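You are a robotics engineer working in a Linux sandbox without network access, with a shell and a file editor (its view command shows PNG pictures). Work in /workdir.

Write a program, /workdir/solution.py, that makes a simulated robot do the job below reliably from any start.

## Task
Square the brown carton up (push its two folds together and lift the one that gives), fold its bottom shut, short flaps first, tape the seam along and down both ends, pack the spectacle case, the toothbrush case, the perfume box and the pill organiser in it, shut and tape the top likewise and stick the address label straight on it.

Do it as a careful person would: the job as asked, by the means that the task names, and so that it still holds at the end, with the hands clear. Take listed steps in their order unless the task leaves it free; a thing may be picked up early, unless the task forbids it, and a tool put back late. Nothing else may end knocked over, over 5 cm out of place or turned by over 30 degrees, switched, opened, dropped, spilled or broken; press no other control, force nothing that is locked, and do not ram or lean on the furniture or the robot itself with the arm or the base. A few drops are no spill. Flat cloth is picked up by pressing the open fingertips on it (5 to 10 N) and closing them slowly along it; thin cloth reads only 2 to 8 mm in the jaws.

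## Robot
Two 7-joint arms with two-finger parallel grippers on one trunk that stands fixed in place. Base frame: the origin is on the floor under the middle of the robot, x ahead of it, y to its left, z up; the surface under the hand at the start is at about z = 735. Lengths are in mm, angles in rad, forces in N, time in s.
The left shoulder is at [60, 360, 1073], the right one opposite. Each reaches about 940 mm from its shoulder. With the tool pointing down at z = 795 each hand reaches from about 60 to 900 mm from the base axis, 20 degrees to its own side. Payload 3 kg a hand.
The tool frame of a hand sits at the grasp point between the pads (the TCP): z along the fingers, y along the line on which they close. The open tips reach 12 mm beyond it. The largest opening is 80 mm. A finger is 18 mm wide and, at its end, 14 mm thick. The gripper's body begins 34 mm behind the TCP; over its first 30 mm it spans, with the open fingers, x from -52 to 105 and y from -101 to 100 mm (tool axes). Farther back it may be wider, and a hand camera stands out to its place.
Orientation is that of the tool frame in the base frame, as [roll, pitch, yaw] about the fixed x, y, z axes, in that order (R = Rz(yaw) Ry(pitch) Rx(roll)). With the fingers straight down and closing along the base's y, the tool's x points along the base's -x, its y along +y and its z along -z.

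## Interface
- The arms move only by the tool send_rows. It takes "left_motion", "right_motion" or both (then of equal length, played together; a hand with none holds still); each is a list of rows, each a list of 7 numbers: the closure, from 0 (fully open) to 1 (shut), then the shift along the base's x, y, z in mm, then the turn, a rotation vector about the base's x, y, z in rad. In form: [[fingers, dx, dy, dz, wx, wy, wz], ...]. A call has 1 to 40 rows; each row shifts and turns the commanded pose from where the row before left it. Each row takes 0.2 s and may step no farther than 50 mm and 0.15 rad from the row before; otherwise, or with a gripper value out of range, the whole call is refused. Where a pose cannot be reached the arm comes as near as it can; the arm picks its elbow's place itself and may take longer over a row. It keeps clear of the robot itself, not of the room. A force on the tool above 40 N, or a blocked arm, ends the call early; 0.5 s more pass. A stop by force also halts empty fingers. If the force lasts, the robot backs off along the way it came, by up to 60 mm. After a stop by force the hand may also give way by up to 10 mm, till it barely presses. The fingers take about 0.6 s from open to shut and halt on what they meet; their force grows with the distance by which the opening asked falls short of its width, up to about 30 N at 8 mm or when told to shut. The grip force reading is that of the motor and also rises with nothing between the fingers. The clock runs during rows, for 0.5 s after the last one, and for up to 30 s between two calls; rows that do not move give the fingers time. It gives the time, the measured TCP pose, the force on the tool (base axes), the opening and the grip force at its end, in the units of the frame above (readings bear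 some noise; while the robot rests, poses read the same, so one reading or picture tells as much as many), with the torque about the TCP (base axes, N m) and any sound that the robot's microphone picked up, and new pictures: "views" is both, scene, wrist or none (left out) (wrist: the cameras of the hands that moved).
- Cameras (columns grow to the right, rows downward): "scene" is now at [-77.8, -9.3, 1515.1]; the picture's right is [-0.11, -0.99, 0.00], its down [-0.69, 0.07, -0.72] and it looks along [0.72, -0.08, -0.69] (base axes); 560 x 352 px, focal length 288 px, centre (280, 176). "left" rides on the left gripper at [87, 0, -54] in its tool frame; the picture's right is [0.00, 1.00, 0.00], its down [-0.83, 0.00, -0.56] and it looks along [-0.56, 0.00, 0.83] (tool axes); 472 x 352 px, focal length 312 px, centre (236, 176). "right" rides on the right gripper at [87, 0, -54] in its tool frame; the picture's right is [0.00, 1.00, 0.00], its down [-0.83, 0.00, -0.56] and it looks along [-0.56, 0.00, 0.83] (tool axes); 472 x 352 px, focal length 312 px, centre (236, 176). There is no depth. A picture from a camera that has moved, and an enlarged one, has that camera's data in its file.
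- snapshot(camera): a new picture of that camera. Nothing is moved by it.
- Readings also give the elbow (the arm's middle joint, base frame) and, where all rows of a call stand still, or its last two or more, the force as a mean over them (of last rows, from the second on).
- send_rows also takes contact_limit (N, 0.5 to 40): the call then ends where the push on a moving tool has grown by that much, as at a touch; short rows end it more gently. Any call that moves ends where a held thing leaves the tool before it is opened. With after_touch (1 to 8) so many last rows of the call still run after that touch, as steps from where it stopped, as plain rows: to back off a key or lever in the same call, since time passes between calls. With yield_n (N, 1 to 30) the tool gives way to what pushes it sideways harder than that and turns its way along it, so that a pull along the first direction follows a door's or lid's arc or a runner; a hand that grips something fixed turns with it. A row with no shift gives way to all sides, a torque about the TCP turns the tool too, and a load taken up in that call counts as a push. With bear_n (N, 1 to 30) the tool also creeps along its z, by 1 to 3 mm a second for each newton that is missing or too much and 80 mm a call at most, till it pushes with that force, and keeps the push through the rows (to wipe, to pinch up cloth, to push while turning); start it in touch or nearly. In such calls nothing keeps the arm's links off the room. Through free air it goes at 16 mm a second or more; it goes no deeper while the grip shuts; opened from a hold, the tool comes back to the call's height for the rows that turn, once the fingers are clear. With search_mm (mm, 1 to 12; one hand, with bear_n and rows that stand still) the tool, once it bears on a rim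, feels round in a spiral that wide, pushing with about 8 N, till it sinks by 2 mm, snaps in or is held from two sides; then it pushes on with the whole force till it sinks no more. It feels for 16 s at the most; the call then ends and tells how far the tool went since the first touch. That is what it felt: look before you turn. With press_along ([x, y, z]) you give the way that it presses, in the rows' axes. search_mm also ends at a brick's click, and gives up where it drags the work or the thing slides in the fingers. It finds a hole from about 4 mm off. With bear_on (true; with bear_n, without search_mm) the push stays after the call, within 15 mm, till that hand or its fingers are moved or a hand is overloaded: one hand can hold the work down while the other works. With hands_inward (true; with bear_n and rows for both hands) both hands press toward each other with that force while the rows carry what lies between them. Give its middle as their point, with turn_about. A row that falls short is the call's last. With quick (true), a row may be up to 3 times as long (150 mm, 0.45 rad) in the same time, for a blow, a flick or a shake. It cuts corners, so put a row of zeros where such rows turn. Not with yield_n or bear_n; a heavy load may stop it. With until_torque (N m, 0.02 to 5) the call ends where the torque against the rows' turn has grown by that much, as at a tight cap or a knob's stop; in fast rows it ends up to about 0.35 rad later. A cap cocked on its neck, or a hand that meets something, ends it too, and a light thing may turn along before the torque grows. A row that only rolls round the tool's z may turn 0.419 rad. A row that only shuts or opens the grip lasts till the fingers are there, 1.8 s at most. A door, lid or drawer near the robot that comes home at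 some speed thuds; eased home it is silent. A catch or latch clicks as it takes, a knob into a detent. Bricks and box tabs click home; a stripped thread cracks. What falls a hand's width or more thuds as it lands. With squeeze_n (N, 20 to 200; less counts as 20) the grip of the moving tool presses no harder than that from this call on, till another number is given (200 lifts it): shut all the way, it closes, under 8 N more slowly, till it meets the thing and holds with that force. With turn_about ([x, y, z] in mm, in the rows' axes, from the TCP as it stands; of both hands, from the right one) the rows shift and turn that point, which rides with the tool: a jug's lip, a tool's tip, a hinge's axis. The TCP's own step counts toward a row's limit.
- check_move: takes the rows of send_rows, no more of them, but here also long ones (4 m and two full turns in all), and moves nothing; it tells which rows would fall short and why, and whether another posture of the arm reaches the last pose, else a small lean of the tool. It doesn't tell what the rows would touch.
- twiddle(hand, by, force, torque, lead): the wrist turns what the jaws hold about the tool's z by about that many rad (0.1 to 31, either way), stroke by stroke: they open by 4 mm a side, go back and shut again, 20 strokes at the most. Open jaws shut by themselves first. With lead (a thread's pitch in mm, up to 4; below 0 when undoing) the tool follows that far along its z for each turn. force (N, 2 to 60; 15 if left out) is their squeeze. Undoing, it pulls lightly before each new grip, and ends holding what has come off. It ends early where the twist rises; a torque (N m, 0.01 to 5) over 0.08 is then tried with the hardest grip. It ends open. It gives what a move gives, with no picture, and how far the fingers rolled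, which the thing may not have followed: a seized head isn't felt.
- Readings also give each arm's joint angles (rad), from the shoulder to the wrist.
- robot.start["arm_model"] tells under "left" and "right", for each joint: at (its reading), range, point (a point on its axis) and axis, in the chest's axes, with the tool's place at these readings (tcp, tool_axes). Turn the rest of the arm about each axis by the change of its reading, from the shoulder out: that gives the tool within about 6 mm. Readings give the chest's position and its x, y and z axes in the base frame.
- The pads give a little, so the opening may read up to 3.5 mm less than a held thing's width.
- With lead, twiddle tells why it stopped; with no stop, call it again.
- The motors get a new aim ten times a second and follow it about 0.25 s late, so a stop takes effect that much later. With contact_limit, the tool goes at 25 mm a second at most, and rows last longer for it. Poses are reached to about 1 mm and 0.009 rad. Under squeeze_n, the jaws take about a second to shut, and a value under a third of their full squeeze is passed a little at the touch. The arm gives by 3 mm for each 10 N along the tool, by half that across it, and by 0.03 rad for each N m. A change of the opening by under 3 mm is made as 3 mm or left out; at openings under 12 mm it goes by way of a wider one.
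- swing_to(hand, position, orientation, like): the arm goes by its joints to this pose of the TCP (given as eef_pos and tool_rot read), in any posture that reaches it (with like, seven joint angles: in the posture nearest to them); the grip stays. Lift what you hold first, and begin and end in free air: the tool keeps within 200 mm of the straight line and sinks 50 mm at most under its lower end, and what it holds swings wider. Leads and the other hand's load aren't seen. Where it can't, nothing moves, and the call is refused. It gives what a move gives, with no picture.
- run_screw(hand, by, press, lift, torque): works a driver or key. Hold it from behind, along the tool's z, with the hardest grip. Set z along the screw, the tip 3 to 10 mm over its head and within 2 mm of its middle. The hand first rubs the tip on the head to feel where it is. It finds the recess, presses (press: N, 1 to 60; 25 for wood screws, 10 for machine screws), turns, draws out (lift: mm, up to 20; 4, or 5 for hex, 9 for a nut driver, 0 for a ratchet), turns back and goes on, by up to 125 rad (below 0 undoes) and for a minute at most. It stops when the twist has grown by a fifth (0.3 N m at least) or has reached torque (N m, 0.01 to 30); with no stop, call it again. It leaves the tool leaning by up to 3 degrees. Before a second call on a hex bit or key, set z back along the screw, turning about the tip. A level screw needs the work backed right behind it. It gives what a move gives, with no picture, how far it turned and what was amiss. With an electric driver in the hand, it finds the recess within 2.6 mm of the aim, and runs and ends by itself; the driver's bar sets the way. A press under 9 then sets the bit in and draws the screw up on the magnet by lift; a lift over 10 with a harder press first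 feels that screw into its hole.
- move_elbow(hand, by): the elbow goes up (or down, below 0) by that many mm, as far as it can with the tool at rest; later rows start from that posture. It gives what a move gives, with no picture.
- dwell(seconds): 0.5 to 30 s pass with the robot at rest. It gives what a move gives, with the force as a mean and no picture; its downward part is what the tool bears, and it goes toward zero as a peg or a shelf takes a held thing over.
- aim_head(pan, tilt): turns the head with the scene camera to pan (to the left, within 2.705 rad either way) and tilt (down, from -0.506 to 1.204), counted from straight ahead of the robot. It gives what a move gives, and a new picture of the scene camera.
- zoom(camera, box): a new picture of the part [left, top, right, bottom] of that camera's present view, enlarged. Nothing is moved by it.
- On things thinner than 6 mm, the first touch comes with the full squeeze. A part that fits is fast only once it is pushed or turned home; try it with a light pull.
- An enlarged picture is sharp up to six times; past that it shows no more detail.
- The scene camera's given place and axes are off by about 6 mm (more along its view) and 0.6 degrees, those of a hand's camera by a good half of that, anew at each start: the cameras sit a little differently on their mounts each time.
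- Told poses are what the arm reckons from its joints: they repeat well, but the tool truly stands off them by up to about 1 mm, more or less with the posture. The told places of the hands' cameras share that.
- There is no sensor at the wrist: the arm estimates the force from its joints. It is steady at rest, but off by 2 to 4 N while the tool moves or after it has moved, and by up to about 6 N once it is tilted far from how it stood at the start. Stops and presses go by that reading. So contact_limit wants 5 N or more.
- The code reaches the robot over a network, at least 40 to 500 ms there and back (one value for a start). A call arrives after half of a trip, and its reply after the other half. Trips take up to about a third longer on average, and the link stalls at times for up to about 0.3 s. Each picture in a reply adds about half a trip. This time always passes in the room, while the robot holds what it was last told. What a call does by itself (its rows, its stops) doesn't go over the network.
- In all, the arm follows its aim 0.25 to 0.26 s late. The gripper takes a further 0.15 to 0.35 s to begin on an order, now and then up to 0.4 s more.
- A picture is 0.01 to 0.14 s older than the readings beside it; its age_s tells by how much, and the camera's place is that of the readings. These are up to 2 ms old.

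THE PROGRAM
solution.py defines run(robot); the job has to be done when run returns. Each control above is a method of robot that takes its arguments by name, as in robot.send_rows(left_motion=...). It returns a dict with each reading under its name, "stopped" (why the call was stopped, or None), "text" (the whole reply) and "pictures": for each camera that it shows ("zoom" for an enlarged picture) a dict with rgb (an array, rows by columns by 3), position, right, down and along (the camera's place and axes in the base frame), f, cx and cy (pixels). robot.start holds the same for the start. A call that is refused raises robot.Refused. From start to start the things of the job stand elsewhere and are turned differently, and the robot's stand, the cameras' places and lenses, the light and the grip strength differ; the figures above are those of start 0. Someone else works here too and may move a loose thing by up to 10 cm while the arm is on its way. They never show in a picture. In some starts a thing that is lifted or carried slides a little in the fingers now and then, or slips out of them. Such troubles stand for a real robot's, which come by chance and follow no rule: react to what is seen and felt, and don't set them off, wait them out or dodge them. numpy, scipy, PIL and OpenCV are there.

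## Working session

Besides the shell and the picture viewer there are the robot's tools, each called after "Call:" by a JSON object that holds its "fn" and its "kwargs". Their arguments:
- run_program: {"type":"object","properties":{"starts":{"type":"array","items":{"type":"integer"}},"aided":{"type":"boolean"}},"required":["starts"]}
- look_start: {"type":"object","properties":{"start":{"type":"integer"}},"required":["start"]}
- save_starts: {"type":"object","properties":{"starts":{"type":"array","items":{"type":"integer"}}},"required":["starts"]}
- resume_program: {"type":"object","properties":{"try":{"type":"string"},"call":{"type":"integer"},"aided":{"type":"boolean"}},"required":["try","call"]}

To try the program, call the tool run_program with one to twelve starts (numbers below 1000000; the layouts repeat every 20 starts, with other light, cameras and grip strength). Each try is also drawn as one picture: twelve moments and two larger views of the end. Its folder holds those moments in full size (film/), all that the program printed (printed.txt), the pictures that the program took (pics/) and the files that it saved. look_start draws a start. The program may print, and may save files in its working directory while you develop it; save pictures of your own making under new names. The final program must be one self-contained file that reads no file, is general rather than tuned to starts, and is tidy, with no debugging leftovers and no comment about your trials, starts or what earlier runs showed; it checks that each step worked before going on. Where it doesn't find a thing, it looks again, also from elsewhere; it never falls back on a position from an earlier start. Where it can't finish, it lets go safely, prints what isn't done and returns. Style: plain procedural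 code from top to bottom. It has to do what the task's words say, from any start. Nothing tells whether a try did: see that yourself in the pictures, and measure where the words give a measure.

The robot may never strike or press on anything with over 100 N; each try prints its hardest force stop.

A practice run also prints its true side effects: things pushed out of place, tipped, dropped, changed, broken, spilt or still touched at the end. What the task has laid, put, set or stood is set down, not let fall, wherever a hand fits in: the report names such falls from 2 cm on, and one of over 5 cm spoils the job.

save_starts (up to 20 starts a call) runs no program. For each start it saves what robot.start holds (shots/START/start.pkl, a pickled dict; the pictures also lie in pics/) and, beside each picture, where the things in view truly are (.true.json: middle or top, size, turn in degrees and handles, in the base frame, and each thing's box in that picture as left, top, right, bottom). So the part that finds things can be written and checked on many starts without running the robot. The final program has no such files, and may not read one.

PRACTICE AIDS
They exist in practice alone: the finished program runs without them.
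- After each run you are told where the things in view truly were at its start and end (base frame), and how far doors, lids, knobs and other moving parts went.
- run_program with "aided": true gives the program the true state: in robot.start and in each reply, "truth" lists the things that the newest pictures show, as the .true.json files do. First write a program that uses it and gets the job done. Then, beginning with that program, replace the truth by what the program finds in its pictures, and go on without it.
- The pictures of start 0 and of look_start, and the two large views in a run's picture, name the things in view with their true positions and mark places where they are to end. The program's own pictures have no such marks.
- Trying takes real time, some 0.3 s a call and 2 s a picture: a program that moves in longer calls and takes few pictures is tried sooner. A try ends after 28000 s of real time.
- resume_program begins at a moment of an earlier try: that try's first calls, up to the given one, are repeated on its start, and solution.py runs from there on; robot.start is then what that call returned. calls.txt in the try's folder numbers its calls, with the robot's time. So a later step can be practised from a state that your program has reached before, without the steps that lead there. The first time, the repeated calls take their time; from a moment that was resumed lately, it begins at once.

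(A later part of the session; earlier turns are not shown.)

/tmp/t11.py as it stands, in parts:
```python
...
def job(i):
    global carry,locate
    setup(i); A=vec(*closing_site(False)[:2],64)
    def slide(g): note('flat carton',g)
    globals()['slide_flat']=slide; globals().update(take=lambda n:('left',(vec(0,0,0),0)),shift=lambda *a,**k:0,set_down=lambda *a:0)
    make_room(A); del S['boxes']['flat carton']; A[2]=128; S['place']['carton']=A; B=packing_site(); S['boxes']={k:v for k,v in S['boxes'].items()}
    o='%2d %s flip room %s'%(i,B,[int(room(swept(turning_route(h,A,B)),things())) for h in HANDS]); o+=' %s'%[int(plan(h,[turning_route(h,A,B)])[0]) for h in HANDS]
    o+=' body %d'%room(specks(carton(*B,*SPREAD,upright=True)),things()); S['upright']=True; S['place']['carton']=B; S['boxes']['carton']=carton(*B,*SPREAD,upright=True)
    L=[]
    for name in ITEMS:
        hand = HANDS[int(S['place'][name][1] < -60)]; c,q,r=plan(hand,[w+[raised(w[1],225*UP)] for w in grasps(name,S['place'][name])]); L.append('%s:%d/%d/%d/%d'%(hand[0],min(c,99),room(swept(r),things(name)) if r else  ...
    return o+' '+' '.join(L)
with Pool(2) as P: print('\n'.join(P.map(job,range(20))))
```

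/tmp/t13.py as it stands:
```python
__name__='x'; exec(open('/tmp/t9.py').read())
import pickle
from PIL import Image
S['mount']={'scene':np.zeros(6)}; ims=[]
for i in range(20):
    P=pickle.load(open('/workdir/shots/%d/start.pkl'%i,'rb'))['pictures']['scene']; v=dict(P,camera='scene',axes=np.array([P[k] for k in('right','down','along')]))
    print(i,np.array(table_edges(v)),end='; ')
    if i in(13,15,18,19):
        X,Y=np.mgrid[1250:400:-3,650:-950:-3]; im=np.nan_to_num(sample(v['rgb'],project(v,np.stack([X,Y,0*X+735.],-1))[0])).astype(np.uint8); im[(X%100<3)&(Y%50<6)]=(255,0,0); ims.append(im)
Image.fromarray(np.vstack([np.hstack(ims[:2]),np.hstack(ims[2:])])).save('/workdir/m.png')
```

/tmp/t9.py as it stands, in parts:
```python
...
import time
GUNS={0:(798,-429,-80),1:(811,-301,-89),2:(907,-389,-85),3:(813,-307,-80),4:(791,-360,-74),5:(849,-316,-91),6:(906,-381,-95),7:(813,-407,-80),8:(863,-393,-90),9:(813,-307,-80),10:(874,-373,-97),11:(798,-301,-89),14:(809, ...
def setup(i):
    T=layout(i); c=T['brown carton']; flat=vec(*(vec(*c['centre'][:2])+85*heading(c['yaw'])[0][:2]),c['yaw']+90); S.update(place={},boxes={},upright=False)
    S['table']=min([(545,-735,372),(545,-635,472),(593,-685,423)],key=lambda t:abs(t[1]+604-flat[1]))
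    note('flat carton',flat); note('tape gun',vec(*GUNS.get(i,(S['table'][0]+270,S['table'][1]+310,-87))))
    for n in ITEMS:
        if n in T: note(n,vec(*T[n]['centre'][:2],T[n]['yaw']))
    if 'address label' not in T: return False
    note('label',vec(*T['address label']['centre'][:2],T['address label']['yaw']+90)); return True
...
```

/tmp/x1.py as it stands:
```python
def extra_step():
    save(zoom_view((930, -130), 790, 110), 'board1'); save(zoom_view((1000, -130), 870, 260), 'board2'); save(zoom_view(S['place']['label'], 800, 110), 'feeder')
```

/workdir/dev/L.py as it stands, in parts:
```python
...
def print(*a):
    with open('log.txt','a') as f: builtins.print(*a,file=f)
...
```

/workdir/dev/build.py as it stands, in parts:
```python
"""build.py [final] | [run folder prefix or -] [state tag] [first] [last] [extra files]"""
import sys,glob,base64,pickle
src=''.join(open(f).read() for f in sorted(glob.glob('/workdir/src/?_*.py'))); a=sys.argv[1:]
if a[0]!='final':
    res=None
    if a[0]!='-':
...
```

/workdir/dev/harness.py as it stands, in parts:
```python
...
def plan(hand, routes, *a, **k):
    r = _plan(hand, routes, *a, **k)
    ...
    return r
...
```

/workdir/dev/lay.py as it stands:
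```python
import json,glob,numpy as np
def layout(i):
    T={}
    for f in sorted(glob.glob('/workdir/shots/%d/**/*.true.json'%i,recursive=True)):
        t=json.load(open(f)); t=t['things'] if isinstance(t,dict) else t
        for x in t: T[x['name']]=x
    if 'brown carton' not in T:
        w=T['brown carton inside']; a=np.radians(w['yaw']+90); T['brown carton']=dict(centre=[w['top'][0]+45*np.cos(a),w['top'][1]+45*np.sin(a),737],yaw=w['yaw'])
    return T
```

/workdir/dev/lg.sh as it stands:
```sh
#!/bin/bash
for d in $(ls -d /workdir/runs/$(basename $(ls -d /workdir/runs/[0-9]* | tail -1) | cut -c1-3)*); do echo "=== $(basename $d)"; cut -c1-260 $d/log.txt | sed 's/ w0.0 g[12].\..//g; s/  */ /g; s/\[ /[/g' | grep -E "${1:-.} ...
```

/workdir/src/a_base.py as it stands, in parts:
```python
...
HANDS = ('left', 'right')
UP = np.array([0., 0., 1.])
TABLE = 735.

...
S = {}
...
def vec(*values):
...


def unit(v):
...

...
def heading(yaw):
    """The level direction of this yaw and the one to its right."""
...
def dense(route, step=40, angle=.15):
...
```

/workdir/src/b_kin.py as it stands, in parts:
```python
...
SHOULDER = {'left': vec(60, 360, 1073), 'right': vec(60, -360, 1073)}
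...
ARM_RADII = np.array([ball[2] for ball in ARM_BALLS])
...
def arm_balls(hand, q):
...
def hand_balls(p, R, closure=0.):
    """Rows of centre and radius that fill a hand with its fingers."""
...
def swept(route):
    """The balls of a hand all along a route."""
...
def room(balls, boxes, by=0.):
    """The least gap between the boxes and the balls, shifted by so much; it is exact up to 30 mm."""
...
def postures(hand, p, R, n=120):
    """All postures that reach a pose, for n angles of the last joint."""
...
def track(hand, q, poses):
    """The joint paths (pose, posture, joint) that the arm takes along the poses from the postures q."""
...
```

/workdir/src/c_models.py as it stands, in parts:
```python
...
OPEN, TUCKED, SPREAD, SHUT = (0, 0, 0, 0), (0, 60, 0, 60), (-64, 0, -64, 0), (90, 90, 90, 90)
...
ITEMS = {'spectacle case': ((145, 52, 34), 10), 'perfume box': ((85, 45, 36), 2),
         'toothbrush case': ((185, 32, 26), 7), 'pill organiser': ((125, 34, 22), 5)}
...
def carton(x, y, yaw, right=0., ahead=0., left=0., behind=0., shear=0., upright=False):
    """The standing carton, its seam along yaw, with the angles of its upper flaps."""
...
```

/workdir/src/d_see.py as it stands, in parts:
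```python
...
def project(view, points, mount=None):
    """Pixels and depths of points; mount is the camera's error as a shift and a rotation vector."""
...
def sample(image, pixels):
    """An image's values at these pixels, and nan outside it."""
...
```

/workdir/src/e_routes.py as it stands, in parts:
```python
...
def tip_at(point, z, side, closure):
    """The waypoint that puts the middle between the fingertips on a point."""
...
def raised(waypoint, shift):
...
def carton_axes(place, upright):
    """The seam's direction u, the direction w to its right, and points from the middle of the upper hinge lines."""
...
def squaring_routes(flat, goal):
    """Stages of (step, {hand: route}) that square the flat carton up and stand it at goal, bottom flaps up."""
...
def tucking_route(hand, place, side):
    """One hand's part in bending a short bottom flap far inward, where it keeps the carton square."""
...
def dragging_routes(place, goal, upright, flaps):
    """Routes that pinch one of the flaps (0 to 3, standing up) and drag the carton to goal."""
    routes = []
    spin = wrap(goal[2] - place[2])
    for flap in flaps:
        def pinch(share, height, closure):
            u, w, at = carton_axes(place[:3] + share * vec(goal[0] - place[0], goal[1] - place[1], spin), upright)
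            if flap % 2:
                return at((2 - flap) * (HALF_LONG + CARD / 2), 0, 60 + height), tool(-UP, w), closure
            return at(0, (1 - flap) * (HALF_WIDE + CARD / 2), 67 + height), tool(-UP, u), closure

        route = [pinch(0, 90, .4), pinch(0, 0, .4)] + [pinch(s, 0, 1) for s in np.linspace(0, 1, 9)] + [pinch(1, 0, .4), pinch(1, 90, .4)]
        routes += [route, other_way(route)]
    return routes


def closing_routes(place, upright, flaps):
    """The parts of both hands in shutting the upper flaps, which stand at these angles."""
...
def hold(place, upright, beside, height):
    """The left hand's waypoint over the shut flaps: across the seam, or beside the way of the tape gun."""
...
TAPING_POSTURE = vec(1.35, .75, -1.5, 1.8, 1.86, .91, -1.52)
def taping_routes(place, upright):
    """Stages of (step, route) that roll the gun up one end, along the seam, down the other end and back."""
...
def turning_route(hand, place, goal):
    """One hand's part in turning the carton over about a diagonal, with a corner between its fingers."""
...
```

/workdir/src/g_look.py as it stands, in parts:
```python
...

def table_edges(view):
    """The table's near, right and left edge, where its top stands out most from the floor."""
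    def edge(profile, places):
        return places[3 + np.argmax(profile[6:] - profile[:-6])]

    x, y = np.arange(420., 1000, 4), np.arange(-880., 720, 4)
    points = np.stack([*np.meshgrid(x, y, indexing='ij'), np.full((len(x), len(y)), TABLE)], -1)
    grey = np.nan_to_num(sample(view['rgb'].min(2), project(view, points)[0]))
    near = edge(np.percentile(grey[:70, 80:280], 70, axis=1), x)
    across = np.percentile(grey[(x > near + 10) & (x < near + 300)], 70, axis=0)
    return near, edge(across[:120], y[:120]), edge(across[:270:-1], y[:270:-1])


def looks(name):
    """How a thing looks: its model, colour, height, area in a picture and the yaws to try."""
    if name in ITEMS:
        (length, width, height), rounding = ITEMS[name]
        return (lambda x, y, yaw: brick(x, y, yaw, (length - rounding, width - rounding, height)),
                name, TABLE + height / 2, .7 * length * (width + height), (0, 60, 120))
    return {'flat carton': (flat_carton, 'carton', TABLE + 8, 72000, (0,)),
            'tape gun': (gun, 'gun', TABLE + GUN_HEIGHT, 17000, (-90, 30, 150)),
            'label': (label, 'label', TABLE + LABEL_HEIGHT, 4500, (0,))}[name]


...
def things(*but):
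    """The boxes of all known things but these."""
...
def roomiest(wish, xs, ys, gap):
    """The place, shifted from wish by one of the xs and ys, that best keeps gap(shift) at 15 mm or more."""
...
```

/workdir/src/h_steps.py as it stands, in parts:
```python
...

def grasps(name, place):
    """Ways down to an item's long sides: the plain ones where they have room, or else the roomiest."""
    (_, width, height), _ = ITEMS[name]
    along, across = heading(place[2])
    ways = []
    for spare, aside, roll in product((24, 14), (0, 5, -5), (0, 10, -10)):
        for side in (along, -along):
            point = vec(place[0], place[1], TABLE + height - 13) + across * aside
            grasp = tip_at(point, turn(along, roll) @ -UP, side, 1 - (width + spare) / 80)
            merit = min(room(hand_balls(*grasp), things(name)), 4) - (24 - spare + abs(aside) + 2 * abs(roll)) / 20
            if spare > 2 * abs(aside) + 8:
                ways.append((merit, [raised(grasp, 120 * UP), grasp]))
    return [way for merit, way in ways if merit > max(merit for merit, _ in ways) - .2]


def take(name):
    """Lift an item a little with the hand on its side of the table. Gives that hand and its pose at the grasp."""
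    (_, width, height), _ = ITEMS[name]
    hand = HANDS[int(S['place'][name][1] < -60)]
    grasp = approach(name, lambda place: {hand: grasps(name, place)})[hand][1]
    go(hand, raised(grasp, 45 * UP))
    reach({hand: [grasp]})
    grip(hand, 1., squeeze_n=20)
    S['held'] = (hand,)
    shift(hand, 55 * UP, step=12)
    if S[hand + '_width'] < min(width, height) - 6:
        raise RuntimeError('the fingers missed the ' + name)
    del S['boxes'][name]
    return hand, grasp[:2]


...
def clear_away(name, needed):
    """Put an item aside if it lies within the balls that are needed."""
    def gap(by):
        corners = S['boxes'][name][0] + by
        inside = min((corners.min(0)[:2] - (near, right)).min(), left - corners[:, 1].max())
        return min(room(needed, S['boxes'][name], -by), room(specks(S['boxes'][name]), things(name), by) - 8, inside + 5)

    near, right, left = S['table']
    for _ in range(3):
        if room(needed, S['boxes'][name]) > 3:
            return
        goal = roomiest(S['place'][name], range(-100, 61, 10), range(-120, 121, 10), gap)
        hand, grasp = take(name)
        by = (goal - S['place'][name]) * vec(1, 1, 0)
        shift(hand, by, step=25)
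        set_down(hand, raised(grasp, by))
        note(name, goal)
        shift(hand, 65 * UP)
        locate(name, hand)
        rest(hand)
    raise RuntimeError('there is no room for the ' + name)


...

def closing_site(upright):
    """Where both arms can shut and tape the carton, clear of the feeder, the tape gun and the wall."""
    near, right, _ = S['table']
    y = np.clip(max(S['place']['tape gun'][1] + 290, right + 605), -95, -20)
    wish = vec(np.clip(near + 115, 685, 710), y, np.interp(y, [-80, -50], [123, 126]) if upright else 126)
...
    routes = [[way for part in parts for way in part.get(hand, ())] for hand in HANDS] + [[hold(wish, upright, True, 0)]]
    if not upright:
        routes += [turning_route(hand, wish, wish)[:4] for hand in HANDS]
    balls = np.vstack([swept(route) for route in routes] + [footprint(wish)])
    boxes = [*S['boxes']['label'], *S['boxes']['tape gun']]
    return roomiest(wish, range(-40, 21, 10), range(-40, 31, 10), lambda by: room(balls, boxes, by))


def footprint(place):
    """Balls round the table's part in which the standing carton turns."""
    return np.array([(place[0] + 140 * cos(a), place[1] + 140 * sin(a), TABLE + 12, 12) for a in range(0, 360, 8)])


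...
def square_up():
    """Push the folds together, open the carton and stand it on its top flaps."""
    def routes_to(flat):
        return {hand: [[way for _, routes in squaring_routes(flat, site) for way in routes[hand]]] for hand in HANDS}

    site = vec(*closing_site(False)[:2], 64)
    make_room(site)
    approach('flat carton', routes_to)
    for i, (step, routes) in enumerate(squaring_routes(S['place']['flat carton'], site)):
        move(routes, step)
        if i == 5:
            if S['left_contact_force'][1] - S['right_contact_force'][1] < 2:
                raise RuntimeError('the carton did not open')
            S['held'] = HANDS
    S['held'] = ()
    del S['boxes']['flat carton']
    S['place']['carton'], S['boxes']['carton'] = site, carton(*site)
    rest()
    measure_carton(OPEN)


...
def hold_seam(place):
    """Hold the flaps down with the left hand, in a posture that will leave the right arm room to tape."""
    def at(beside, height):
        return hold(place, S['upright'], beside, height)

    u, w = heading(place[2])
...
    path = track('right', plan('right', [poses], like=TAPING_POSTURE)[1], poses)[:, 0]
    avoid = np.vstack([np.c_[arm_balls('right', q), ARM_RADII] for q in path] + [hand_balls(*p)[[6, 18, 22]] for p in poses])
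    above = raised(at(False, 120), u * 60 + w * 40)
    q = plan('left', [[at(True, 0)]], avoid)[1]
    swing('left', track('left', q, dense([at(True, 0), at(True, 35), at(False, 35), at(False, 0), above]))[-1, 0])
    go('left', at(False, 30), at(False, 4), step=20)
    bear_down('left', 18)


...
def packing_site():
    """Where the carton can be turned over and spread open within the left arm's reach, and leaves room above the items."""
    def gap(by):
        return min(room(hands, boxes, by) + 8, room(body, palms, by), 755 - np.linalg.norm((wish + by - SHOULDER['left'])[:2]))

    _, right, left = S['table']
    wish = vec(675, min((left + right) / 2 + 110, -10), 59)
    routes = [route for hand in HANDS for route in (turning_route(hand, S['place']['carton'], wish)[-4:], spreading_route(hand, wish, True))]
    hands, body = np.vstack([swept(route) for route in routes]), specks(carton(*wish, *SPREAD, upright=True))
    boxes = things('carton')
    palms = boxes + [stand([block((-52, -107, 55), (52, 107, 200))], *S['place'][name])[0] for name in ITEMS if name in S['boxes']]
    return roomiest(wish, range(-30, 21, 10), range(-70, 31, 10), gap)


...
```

View /workdir/m.png

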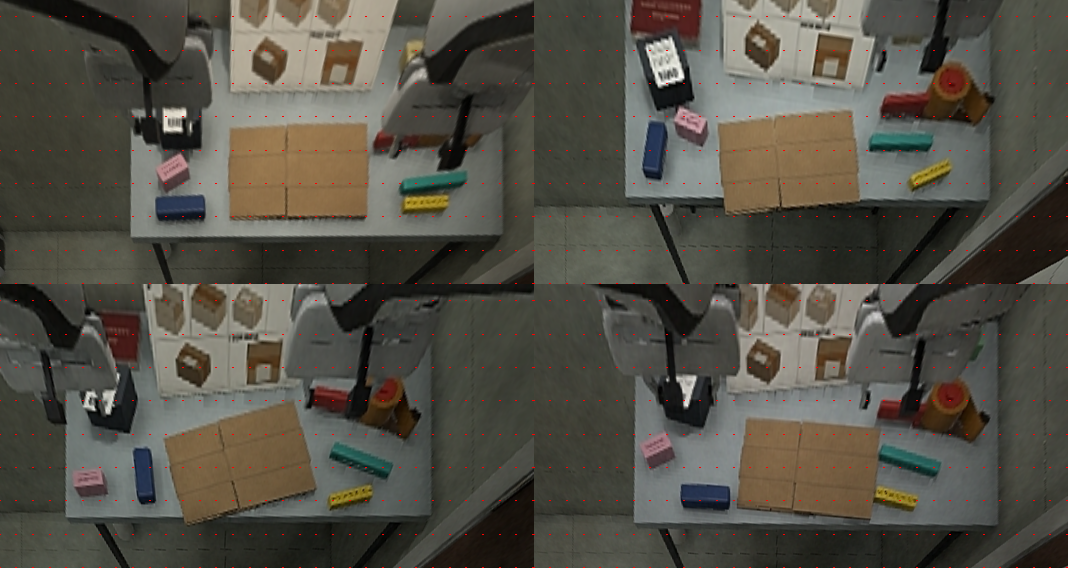

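```bash
cd /workdir; python3 - <<'E'
s=open('src/g_look.py').read()
s=s.replace("return places[3 + np.argmax(profile[6:] - profile[:-6])]","return places[3 + np.argmax(np.nan_to_num(profile[6:] - profile[:-6]))]")
s=s.replace("x, y = np.arange(420., 1000, 4), np.arange(-880., 720, 4)","x, y = np.arange(440., 1040, 4), np.arange(-960., 720, 4)")
s=s.replace("grey = np.nan_to_num(sample(view['rgb'].min(2), project(view, points)[0]))","grey = sample(view['rgb'].min(2), project(view, points)[0])")
s=s.replace("grey[:70, 80:280]","grey[:72, 90:290]").replace("edge(across[:120], y[:120]), edge(across[:270:-1], y[:270:-1])","edge(across[:105], y[:105]), edge(across[:280:-1], y[:280:-1])")
open('src/g_look.py','w').write(s)
s=open('/tmp/t9.py').read()
s=s.replace("S['table']=min([(545,-735,372),(545,-635,472),(593,-685,423)],key=lambda t:abs(t[1]+604-flat[1]))","S['table']=(645,-735,372) if i==15 else (545,-835,272) if i==13 else (593,-685,423) if i in(2,6,8,10) else (545,-735,372) if i in(0,7,14,19) else (545,-635,472)")
s=s.replace("16:(813,-307,-80)}","16:(813,-307,-80),13:(813,-507,-80),15:(930,-470,-88),18:(885,-320,-97),19:(860,-430,-90)}")
open('/tmp/t9.py','w').write(s)
E
python3 /tmp/t13.py; echo; cat > /tmp/t14.py <<'E'
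__name__='x'; exec(open('/tmp/t9.py').read())
from multiprocessing import Pool; __name__='__main__'
setup(15); flat=S['place']['flat carton']; f=lambda *c:' '.join('%2d'%min(x,99) for x in c)
def job(a):
    up,x,y,psi=a; C=vec(x,y,psi); S['boxes']={'carton':carton(*C,*SHUT,upright=up)}
    R=closing_routes(C,up,SPREAD if up else TUCKED); c=[plan(h,[[w for p in R.values() for w in p.get(h,[])]])[0] for h in HANDS]
    r=[w for s in taping_routes(C,up) for w in s[1]]; ct,q,_=plan('right',[r]); 
    if q is None: return f(*c,99,99)
    P=dense(r)[::2]; T=track('right',q,P)[:,0]
    av=np.vstack([np.c_[arm_balls('right',t),ARM_RADII] for t in T]+[hand_balls(*p)[[6,18,22]] for p in P])
    return f(*c,ct,plan('left',[[hold(C,up,1,0)]],av)[0])
def job2(a):
    C=vec(*a); S['boxes']={}; St=squaring_routes(flat,C); out=[plan(h,[[w for _,r in St for w in r[h]]])[0] for h in HANDS]
    S['boxes']={'carton':carton(*C)}
    return f(*out,*[plan(h,[tucking_route(h,C+vec(5,-5,0),1)])[0] for h in HANDS])
with Pool(2) as P:
    for x in(735,755):
        for y in(-60,-20,20): print('stand',x,'%4d'%y,' | '.join(P.map(job2,[(x,y,p) for p in(53,60,67,74)])))
    for up,x in((0,735),(0,755),(1,715),(1,735)):
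        for y in(-60,-20,20):
            print(up,x,'%4d'%y,' | '.join(P.map(job,[(bool(up),x,y,p) for p in(124,129,134,139)])))
E
OMP_NUM_THREADS=1 python3 /tmp/t14.py
```

```text
0 [ 556. -740.  388.]; 1 [ 548. -644.  468.]; 2 [ 588. -676.  424.]; 3 [ 552. -628.  488.]; 4 [ 536. -636.  460.]; 5 [ 552. -644.  472.]; 6 [ 612. -700.  424.]; 7 [ 568. -760.  364.]; 8 [ 596. -676.  420.]; 9 [ 556. -620.  496.]; 10 [ 592. -692.  416.]; 11 [ 532. -624.  468.]; 12 [ 528. -620.  464.]; 13 [ 536. -660.  252.]; 14 [ 548. -736.  380.]; 15 [ 644. -708.  384.]; 16 [ 548. -632.  480.]; 17 [ 552. -628.  496.]; 18 [ 548. -636.  460.]; 19 [ 524. -732.  356.]; 
stand 735  -60  0  0 99 10 |  0  0 99 10 |  0  0 13 10 |  0 99 13  9
stand 735  -20  0  0 99 10 |  0  0 13 10 |  0  0 13 10 |  0 99 13  9
stand 735   20  0  0 99 10 |  0  0 13 10 |  0  0 13 10 |  0 99 13  9
stand 755  -60  0  0 99 10 |  0  0 99 10 |  0 99 99 10 |  0 99 13  9
stand 755  -20  0  0 99 10 |  0  0 99 10 |  0 32 13 10 |  0 99 13  9
stand 755   20  0  0 99 10 |  0  0 99 10 |  0 20 13 10 |  0 99 13  9
0 735  -60  0  0  7 99 |  1  1  1  6 |  7  1  9  1 | 17  2 12  0
0 735  -20  0  0  2 99 |  0  1  2  2 |  4  1  2  1 | 11  2  8  0
0 735   20  0  0  1  7 |  0  1  1  1 |  1 10  2  1 |  6 94 17  0
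0 755  -60  0  1  2 99 |  1  1  5 99 |  6  1  7  2 | 16  5 99  0
0 755  -20  0  1  1 99 |  0  3  2 99 |  3 33  4  0 | 10 99 99  0
0 755   20  0 50  1 99 |  0 99  1  3 |  1 99  2  1 |  6 99 99 99
1 715  -60  0  0  6 21 |  1  1 14  2 |  7  1 23  1 | 16  1 29  0
1 715  -20  0  0 13 19 |  1  0 10  2 |  3  1 13  0 | 11  1 12  0
1 715   20  0  0 13  1 |  0  0 10  1 |  1  1  8  0 |  6  1 13  0
1 735  -60  0  0  8 99 |  1  1 16 10 |  6  1 18  1 | 15  1 13  0
1 735  -20  0  0 16 99 |  0  1  7  2 |  3  1 12  0 |  9  1 13  0
1 735   20  0  0  8  9 |  0  1  8  1 |  1  1  7  0 |  5  8 15  0
```

```bash
cd /workdir; python3 - <<'E'
s=open('src/g_look.py').read()
i=s.index('def table_edges'); j=s.index('def looks')
s=s[:i]+'''def table_edges(view):
    """The table's near, right and left edge, where its top stands out most from the floor."""
    def rise(profile):
        return np.nan_to_num(profile[6:] - profile[:-6])

    x, y = np.arange(440., 1040, 4), np.arange(-980., 720, 4)
    points = np.stack([*np.meshgrid(x, y, indexing='ij'), np.full((len(x), len(y)), TABLE)], -1)
    grey = sample(view['rgb'].min(2), project(view, points)[0])
    near = x[3 + rise(np.percentile(grey[:72, 95:295], 70, axis=1)).argmax()]
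    steps, y = rise(np.percentile(grey[(x > near + 10) & (x < near + 300)], 70, axis=0)), y[3:-3]
    fitting = np.abs(y - y[:, None] - TABLE_LENGTH) < 50
    right, left = np.unravel_index(((steps[:, None] - steps) * fitting).argmax(), fitting.shape)
    return near, y[right], y[left]


'''+s[j:]
open('src/g_look.py','w').write(s)
s=open('src/a_base.py').read()
s=s.replace("TABLE = 735.","TABLE, TABLE_LENGTH = 735., 1100.")
open('src/a_base.py','w').write(s)

s=open('src/e_routes.py').read()
s=s.replace("""            u, w, at = carton_axes(place[:3] + share * vec(goal[0] - place[0], goal[1] - place[1], spin), upright)
""","""            x, y, yaw = place + share * vec(goal[0] - place[0], goal[1] - place[1], spin)
            inside = S['table'][0] + 118 - 2 * abs(yaw - 90) if 0 < share < 1 and not upright else 0
            u, w, at = carton_axes((max(x, inside), y, yaw), upright)
""").replace('''and drag the carton to goal."""''','''and drag the carton to goal, clear of the table's edge."""''')
open('src/e_routes.py','w').write(s)

s=open('src/h_steps.py').read()
i=s.index('def grasps'); j=s.index('def take(')
s=s[:i]+'''def grasps(name, place, hand):
    """Ways down to an item's long sides: the plain ones where they have room and are in reach, or else the next best."""
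    (_, width, height), _ = ITEMS[name]
    along, across = heading(place[2])
    away = unit((place - SHOULDER[hand]) * vec(1, 1, 0))
    ways = []
    for (spare, aside), lean, side in product(((24, 0), (14, 0), (24, 5), (24, -5)),
                                              (0 * UP, .18 * across, -.18 * across, .19 * away, .37 * away), (along, -along)):
        grasp = tip_at(vec(place[0], place[1], TABLE + height - 13) + across * aside, lean - UP, side, 1 - (width + spare) / 80)
        merit = min(room(hand_balls(*grasp), things(name)), 4) - (24 - spare + abs(aside)) / 20 - 6 * np.linalg.norm(lean)
        if (postures(hand, *raised(grasp, 225 * UP)[:2])[:, 3] > .75).any():
            ways.append((merit, [raised(grasp, 120 * UP), grasp]))
    return [way for merit, way in ways if merit > max(merit for merit, _ in ways) - .2]


'''+s[j:]
s=s.replace("grasps(name, place)})","grasps(name, place, hand)})")
s=s.replace("hand = HANDS[int(S['place'][name][1] < -60)]","hand = HANDS[int(S['place'][name][1] < np.mean(S['table'][1:]))]")
i=s.index('def closing_site'); j=s.index('def footprint')
s=s[:i]+'''def holding_plan(place):
    """The cost of taping the carton at a place, and the left arm's posture beside the way of the right one."""
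    poses = dense([way for _, ways in taping_routes(place, S['upright']) for way in ways])[::2]
    taping, q, _ = plan('right', [poses], like=TAPING_POSTURE)
    if q is None:
        return np.inf, None
    arm = [np.c_[arm_balls('right', q), ARM_RADII] for q in track('right', q, poses)[:, 0]]
    holding, q, _ = plan('left', [[hold(place, S['upright'], True, 0)]], np.vstack(arm + [hand_balls(*p)[[6, 18, 22]] for p in poses]))
    return taping + holding, q


def closing_site():
    """Where both arms can shut and tape the carton, clear of the feeder, the tape gun, the wall and the table's edge."""
    near, right, _ = S['table']
    upright = S['upright']
    least = near + (70 if upright else 90)
    x = max(least, 685, 0 if upright else min(near + 115, 710))
    wish = vec(x, np.clip(max(S['place']['tape gun'][1] + 290, right + 605), np.interp(x, [700, 730], [-95, -25]), -20), 126)
    parts = closing_routes(wish, upright, SPREAD if upright else TUCKED).values()
    routes = [[way for part in parts for way in part.get(hand, ())] for hand in HANDS] + [[hold(wish, upright, True, 0)]]
    if not upright:
        routes += [turning_route(hand, wish, wish)[:4] for hand in HANDS]
    balls = np.vstack([swept(route) for route in routes] + [footprint(wish)])
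    boxes = [*S['boxes']['label'], *S['boxes']['tape gun']]
    site = roomiest(wish, np.arange(0, max(least - x, -40) - 1, -10), range(-40, 31, 10), lambda by: room(balls, boxes, by))
    return min((site + vec(0, 0, spin) for spin in (0, -3, 3)), key=lambda place: holding_plan(place + vec(5, -5, 0))[0])


'''+s[j:]
s=s.replace("closing_site(False)","closing_site()").replace("closing_site(upright)","closing_site()")
s=s.replace("""    poses = dense([way for _, ways in taping_routes(place, S['upright']) for way in ways])[::2]
    path = track('right', plan('right', [poses], like=TAPING_POSTURE)[1], poses)[:, 0]
    avoid = np.vstack([np.c_[arm_balls('right', q), ARM_RADII] for q in path] + [hand_balls(*p)[[6, 18, 22]] for p in poses])
""","").replace("""    q = plan('left', [[at(True, 0)]], avoid)[1]
""","""    q = holding_plan(place)[1]
    if q is None:
        raise RuntimeError('the carton stands out of reach')
""")
s=s.replace("""    _, right, left = S['table']
    wish = vec(675, min((left + right) / 2 + 110, -10), 59)""","""    near, right, left = S['table']
    wish = vec(max(675, near + 55), min((left + right) / 2 + 110, -10), 59)""")
s=s.replace("roomiest(wish, range(-30, 21, 10), range(-70, 31, 10), gap)","roomiest(wish, np.arange(0, max(near + 55 - wish[0], -30) - 1, -10), range(-70, 121, 10), gap)")
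open('src/h_steps.py','w').write(s)
s=open('/tmp/t11.py').read()
s=s.replace("closing_site(False)[:2],64)","(A0:=closing_site())[:2],64); hp=holding_plan(A0)[0]").replace("grasps(name,S['place'][name])","grasps(name,S['place'][name],hand)").replace("< -60","< np.mean(S['table'][1:])")
s=s.replace("o='%2d %s flip room %s'%(i,B,","o='%2d A%s %d B%s fl %s'%(i,A0,hp,B,").replace("return o+' '+' '.join(L)","D=closing_site(); return (o+' '+' '.join(L)+' D%s %d'%(D,holding_plan(D)[0])).replace('. ',' ').replace('  ',' ')")
open('/tmp/t11.py','w').write(s)
E
python3 /tmp/t13.py; echo; time OMP_NUM_THREADS=1 python3 /tmp/t11.py
```

```text
0 [ 556. -740.  388.]; 1 [ 548. -644.  468.]; 2 [ 588. -676.  424.]; 3 [ 552. -628.  488.]; 4 [ 536. -636.  460.]; 5 [ 552. -644.  472.]; 6 [ 612. -700.  424.]; 7 [ 568. -760.  364.]; 8 [ 596. -676.  420.]; 9 [ 556. -620.  496.]; 10 [ 592. -692.  416.]; 11 [ 532. -624.  468.]; 12 [ 528. -620.  464.]; 13 [ 536. -852.  252.]; 14 [ 548. -736.  380.]; 15 [ 644. -708.  384.]; 16 [ 548. -632.  480.]; 17 [ 552. -628.  496.]; 18 [ 548. -636.  460.]; 19 [ 524. -732.  356.]; 
 0 A[685 -95 126.] 4 B[665 -62 59.] fl [11, 20] [1, 1] body 30 l:0/30/0/4 l:0/30/0/0 r:0/17/0/0 r:0/30/0/0 D[685 -95 126.] 10
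 1 A[685 -20 129.] 7 B[675 -10 59.] fl [7, 17] [1, 1] body 30 l:0/30/0/3 l:0/8/10/0 r:0/8/0/0 r:0/30/0/0 D[685 -20 129.] 5
 2 A[708 -76 129.] 7 B[675 -21 59.] fl [7, 30] [2, 1] body 30 l:0/30/0/3 l:0/4/0/0 r:0/14/0/0 r:0/30/0/0 D[685 -80 126.] 19
 3 A[685 -20 129.] 7 B[675 -10 59.] fl [8, 17] [1, 1] body 30 l:0/26/0/3 l:0/17/0/0 r:0/14/0/0 r:0/30/0/0 D[685 -20 129.] 5
 4 A[685 -30 129.] 8 B[675 -10 59.] fl [18, 17] [1, 2] body 30 l:0/30/0/3 l:0/30/0/0 r:0/4/0/0 r:1/30/0/0 D[685 -30 126.] 6
 5 A[685 -26 129.] 8 B[675 -10 59.] fl [23, 30] [1, 1] body 30 l:0/18/0/3 l:0/5/10/0 r:0/30/0/0 r:0/30/0/0 D[685 -26 126.] 6
 6 A[708 -76 129.] 7 B[675 -21 59.] fl [8, 30] [2, 1] body 28 l:0/30/0/3 l:0/5/0/0 r:0/20/0/0 r:0/30/0/0 D[685 -80 126.] 19
 7 A[685 -95 126.] 4 B[645 -92 59.] fl [7, 30] [1, 1] body 30 l:0/27/0/4 l:0/13/0/0 r:0/16/0/0 r:0/30/0/0 D[685 -95 126.] 7
 8 A[708 -76 129.] 7 B[675 -21 59.] fl [30, 25] [2, 1] body 30 l:0/30/0/3 l:1/30/0/0 r:0/18/0/0 r:0/30/0/0 D[685 -80 126.] 19
 9 A[685 -20 129.] 7 B[675 -10 59.] fl [19, 17] [1, 1] body 30 l:0/30/0/3 l:0/6/20/0 r:0/14/0/0 r:0/30/0/0 D[685 -20 129.] 5
10 A[708 -76 129.] 7 B[675 -21 59.] fl [8, 21] [2, 1] body 30 l:0/30/0/3 l:0/30/0/0 r:0/9/0/0 r:0/30/0/0 D[685 -80 126.] 19
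11 A[685 -20 129.] 7 B[675 -10 59.] fl [11, 17] [1, 1] body 30 l:0/3/10/3 l:0/27/0/0 r:0/3/0/0 r:0/30/0/0 D[685 -20 129.] 5
12 A[685 -30 129.] 8 B[645 -10 59.] fl [10, 30] [1, 2] body 30 l:0/12/0/3 l:0/8/10/0 r:0/9/0/0 r:0/30/0/0 D[655 -40 126.] 7
13 A[685 -95 126.] 4 B[ 645 -122  59.] fl [14, 30] [1, 1] body 30 l:0/13/0/4 l:0/12/10/99 r:0/5/0/0 r:0/30/0/0 D[675 -95 123.] 5
14 A[685 -95 126.] 4 B[655 -72 59.] fl [9, 30] [1, 1] body 30 l:0/10/0/4 l:0/5/10/0 r:0/30/0/0 r:0/30/0/0 D[655 -95 123.] 6
15 A[735 -25 129.] 19 B[700 -12 59.] fl [12, 30] [1, 1] body 30 l:0/30/0/3 l:10/9/10/0 r:0/26/0/0 r:1/30/0/0 D[715 -60 129.] 19
16 A[685 -20 129.] 7 B[675 -10 59.] fl [11, 17] [1, 1] body 30 l:0/8/0/3 l:0/6/10/0 r:0/30/0/0 r:1/30/0/0 D[685 -20 129.] 5
17 A[685 -30 129.] 8 B[675 -10 59.] fl [25, 18] [1, 2] body 30 l:0/30/0/3 l:0/30/0/0 r:0/27/0/0 r:0/30/0/0 D[685 -30 126.] 6
18 A[685 -30 129.] 8 B[645 -60 59.] fl [7, 30] [1, 2] body 30 l:0/30/0/4 l:0/30/0/0 r:0/30/0/0 r:0/30/0/0 D[685 -30 126.] 5
19 A[685 -95 126.] 4 B[ 645 -102  59.] fl [7, 30] [1, 1] body 24 l:0/30/0/4 l:0/30/0/0 r:0/30/0/0 r:0/30/0/0 D[685 -95 126.] 7
real	0m20.687s
user	0m37.616s
sys	0m0.181s
```

```bash
cd /workdir; sed -i "s/755 - np.linalg.norm((wish + by - SHOULDER\['left'\])\[:2\]))/4 * (752 - np.linalg.norm((wish + by - SHOULDER['left'])[:2])))/" src/h_steps.py; OMP_NUM_THREADS=1 python3 /tmp/t11.py | grep -E '^ ?(13|7|19|15) '; python3 dev/build.py 075 6 6 15 /tmp/x1.py
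```

```text
 7 A[685 -95 126.] 4 B[655 -92 59.] fl [7, 30] [1, 1] body 30 l:0/27/0/4 l:0/13/0/0 r:0/16/0/0 r:0/30/0/0 D[685 -95 126.] 7
13 A[685 -95 126.] 4 B[ 645 -112  59.] fl [14, 30] [1, 1] body 25 l:2/5/0/4 l:0/12/10/1 r:0/5/0/0 r:0/30/0/0 D[675 -95 123.] 5
15 A[735 -25 129.] 19 B[700 -22 59.] fl [13, 30] [1, 1] body 30 l:0/30/0/3 l:10/9/10/0 r:0/26/0/0 r:1/30/0/0 D[715 -60 129.] 16
19 A[685 -95 126.] 4 B[ 645 -102  59.] fl [7, 30] [1, 1] body 24 l:0/30/0/4 l:0/30/0/0 r:0/30/0/0 r:0/30/0/0 D[685 -95 126.] 7
resume 075_start0 call 192
```

Call:
{"fn": "resume_program", "kwargs": {"try": "075_start0", "call": 192, "aided": true}}

```text
start 0: the program ran to its end; ended at 714 s after 164 calls; force stops 0; side effects: none; picture: runs/077_start0/film.png
truly, at the start (base frame, mm): brown carton middle [703.0, -30.0, 737.0], turned -99.0 degrees; spectacle case middle [616.0, 215.0, 752.0], turned -89.0 degrees; brown carton inside top [659.0, -24.0, 823.0], turned -99.0 degrees; toothbrush case middle [669.0, -424.0, 748.0], turned -88.0 degrees; perfume box middle [706.0, 298.0, 753.0], turned -166.0 degrees; pill organiser middle [606.0, -430.0, 746.0], turned 81.0 degrees; address label middle [848.0, 165.0, 810.0], turned -89.0 degrees; brown carton back bottom flap middle [585.0, -184.0, 747.0], turned to 0.0 degrees (shut 90.0, open 0.0); brown carton back wall middle [678.0, -198.0, 747.0], turned to 178.0 degrees (shut 90.0, open 0.0); brown carton back top flap middle [770.0, -212.0, 747.0], turned to 0.0 degrees (shut 90.0, open 0.0); brown carton front bottom flap middle [610.0, -16.0, 737.0], turned to 0.0 degrees (shut 90.0, open 0.0); brown carton left bottom flap middle [619.0, 18.0, 744.0], turned to 0.0 degrees (shut 90.0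, open 0.0); label feeder middle [874.0, 165.0, 772.0], turned -89.0 degrees; brown carton left wall middle [708.0, 4.0, 744.0], turned to 2.0 degrees (shut 90.0, open 0.0); brown carton front top flap middle [796.0, -44.0, 737.0], turned to 0.0 degrees (shut 90.0, open 0.0); brown carton left top flap middle [797.0, -9.0, 744.0], turned to 0.0 degrees (shut 90.0, open 0.0)
truly, at the end (base frame, mm): perfume box middle [651.0, -140.0, 759.0], turned 131.0 degrees; address label middle [848.0, 165.0, 810.0], turned -89.0 degrees; brown carton front top flap middle [723.0, -72.0, 838.0], turned to 90.0 degrees (shut 90.0, open 0.0); brown carton left top flap middle [641.0, -36.0, 834.0], turned to 89.8 degrees (shut 90.0, open 0.0); brown carton left wall middle [615.0, -1.0, 787.0], turned to 89.8 degrees (shut 90.0, open 0.0); brown carton back top flap middle [653.0, -125.0, 839.0], turned to 88.2 degrees (shut 90.0, open 0.0); brown carton right top flap middle [735.0, -162.0, 834.0], turned to 89.8 degrees (shut 90.0, open 0.0); brown carton back wall middle [619.0, -151.0, 787.0], turned to 90.2 degrees (shut 90.0, open 0.0); brown carton right wall middle [761.0, -196.0, 787.0], turned to 89.8 degrees (shut 90.0, open 0.0); label feeder middle [874.0, 165.0, 772.0], turned -89.0 degrees; red tape gun middle [748.0, -448.0, 764.0], turned -93.0 degrees; leaflet middle [1061.0, -170.0, 868.0], turned -85.0 degrees; pack of tie-on tags middle [1052.0, -482.0, 752.0], turned -87.0 degrees; lost property register middle [1072.0, 238.0, 746.0], turned -94.0 degrees; pack of rubber bands middle [1082.0, -622.0, 752.0], turned -87.0 degrees
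truly, parts that move: brown carton back bottom flap turns from 90 (shut) to 0 (open) degrees: 0 at the start, 0 to 90.3 on the way, 90 at the end; brown carton back wall turns from 90 (shut) to 0 (open) degrees: 178 at the start, 90.1 to 178 on the way, 90.2 at the end; brown carton back top flap turns from 90 (shut) to 0 (open) degrees: 0 at the start, -66.6 to 90.3 on the way, 88.2 at the end; brown carton front bottom flap turns from 90 (shut) to 0 (open) degrees: 0 at the start, 0 to 90.3 on the way, 90 at the end; brown carton left bottom flap turns from 90 (shut) to 0 (open) degrees: 0 at the start, 0 to 90 on the way, 89.7 at the end; brown carton left wall turns from 90 (shut) to 0 (open) degrees: 2 at the start, 2 to 89.9 on the way, 89.8 at the end; brown carton front top flap turns from 90 (shut) to 0 (open) degrees: 0 at the start, -66.5 to 90.3 on the way, 90 at the end; brown carton left top flap turns from 90 (shut) to 0 (open) degrees: 0 at the start, 0 to 93.8 on the way, 89.8 at the end
```

```bash
cd /workdir; dev/lg.sh
```

```text
=== 077_start0
[192] ## turn
[193] carton [686.5 -87.9 128.8 92.2 90. 89.3 90. 0.9] err [-0.9 -0.5 -0.2] [0.84] 
[208] carton [671.3 -62.4 59.9 0.4 1. -2.5 0.3 -1.1] err [-2.6 0.2 -0.1] [0.96] 
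[208] == mark 7 t=396
[208] ## spread
[209] carton [671.3 -62.3 59.9 0.5 1.1 -2.5 0.2 -1.1] err [-2.6 0.3 -0.1] [0.96] 
[211] plan right 9.9 [0.4 0.6 -0. 1.4 0. 1.2 0.9]
[218] carton [667.9 -62. 59.8 -57.1 0.4 -60.2 1.3 -1.2] err [-2.9 -0.4 -0.2] [0.92] 
[218] == mark 8 t=423
[218] ## spectacle case
[219] carton [668. -61.9 59.8 -57.1 0.5 -60.3 1.3 -1.1] err [-2.8 -0.3 -0.2] [0.92] 
[223] spectacle case ('left',) [612.9 215.3 91.5] err [-3.1 0.3 0.5] [0.76, 0.76]
[235] == mark 9 t=458
[235] ## perfume box
[236] carton [661.3 -61. 58.2 -57.2 0.3 -59.8 1.1 -1.2] err [-3.1 -0.9 0.2] [0.92] 
[240] perfume box ('left',) [705.4 297.9 14.1] err [-0.6 -0.1 0.1] [0.89, 0.89]
[252] == mark 10 t=488
[252] ## toothbrush case
[253] carton [661.3 -60.9 58.2 -57.1 0.4 -60.2 1. -1.2] err [-3.1 -0.8 0.2] [0.92] 
[257] toothbrush case ('right',) [715. -464.5 91.6] err [-1. -0.5 0.6] [0.75, 0.75]
[266] send_rows stopped in row 8 (right hand): touch
[269] == mark 11 t=517
[269] ## pill organiser
[270] carton [661.2 -60.8 58.2 -57. 0.4 -60.2 1. -1.2] err [-3.2 -0.8 0.2] [0.92] 
[274] pill organiser ('right',) [605. -431.9 81.1] err [-1. -1.9 0.1] [0.89, 0.89]
[283] send_rows stopped in row 10 (right hand): touch
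[286] == mark 12 t=548
[286] ## fold
[286] plan left 11.9 [-0.2 1.6 1.4 0.8 -0.7 1.5 -1.7]
[286] plan right 9.9 [1. 0.9 -1.4 1.6 2. 1.3 -1.4]
[287] carton [661.2 -60.9 58.2 -57. 0.4 -60.2 0.9 -1.2] err [-3.2 -0.8 0.2] [0.92] 
[296] carton [683.7 -93. 125.8 -57.2 1.7 -59.6 -0.1 1. ] err [-4.1 1. -0.2] [0.88] 
[317] carton [683.8 -99.8 127.1 93.9 90. 90. 90. 1.9] err [-2.9 -0.6 0.1] [0.95] ba=84.8 fr=84.6 le=89.4
[324] carton [683.1 -98.7 127. 89.8 90. 90. 90. 1.3] err [-3.6 0.5 0. ] [0.88] ba=90.3 fr=90.3 le=90 ri=90
[324] == mark 13 t=641
[324] ## tape
[328] tape gun ('right',) [799.5 -432.4 -79. ] err [0.5 -1.4 1. ] [0.67, 0.67]
[332] hub 52136 0.007 true tcp [57. 0.3 3.1] dir [93.1 17.5 -0. ] grip 30.1 F [-1.9, 2.0, 6.4]
[334] plan right 17.1 [1. 0.9 -1.5 1.7 2. 1.3 -1.4]
[337] hub 51777 0.020 true tcp [59. 1.1 3.4] dir [93.4 17.3 -0.6] grip 30.1 F [-1.3, -1.8, -2.8]
[344] hub 51167 0.027 true tcp [58.7 -0.3 4.1] dir [93.9 16.9 0.4] grip 30.5 F [-1.0, -1.3, -3.8]
[351] hub 50697 0.039 true tcp [58.7 -1. 4. ] dir [93.8 16.7 0.1] grip 30.2 F [-4.6, 3.0, -2.4]
[353] hub 50966 0.035 true tcp [58.5 -1.6 3.9] dir [93.8 16.6 0.2] grip 29.7 F [-1.1, 1.0, -2.7]
[356] swing_to heard: thud | stopped (right hand): the held thing left the tool; the commanded pose is now the measured one
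[356] FAILED RuntimeError('a swing was stopped: stopped (right hand): the held thing left the tool; the commanded pose is now the measured one') [('tape', 1282), ('put_gun_back', 1257), ('enter', 813), ('swing', 805), ('swing_straight', 782)]
[356] l p[730.7 16. 903. ] F[-0.5 -3.3 -6.6] w47.9 g0.0 r p[799.6 -456.1 1044.4] F[0.1 0.1 -0.2] heard: thud | stopped (right hand): the held thing left the tool; the commanded pose is now the measured one
```

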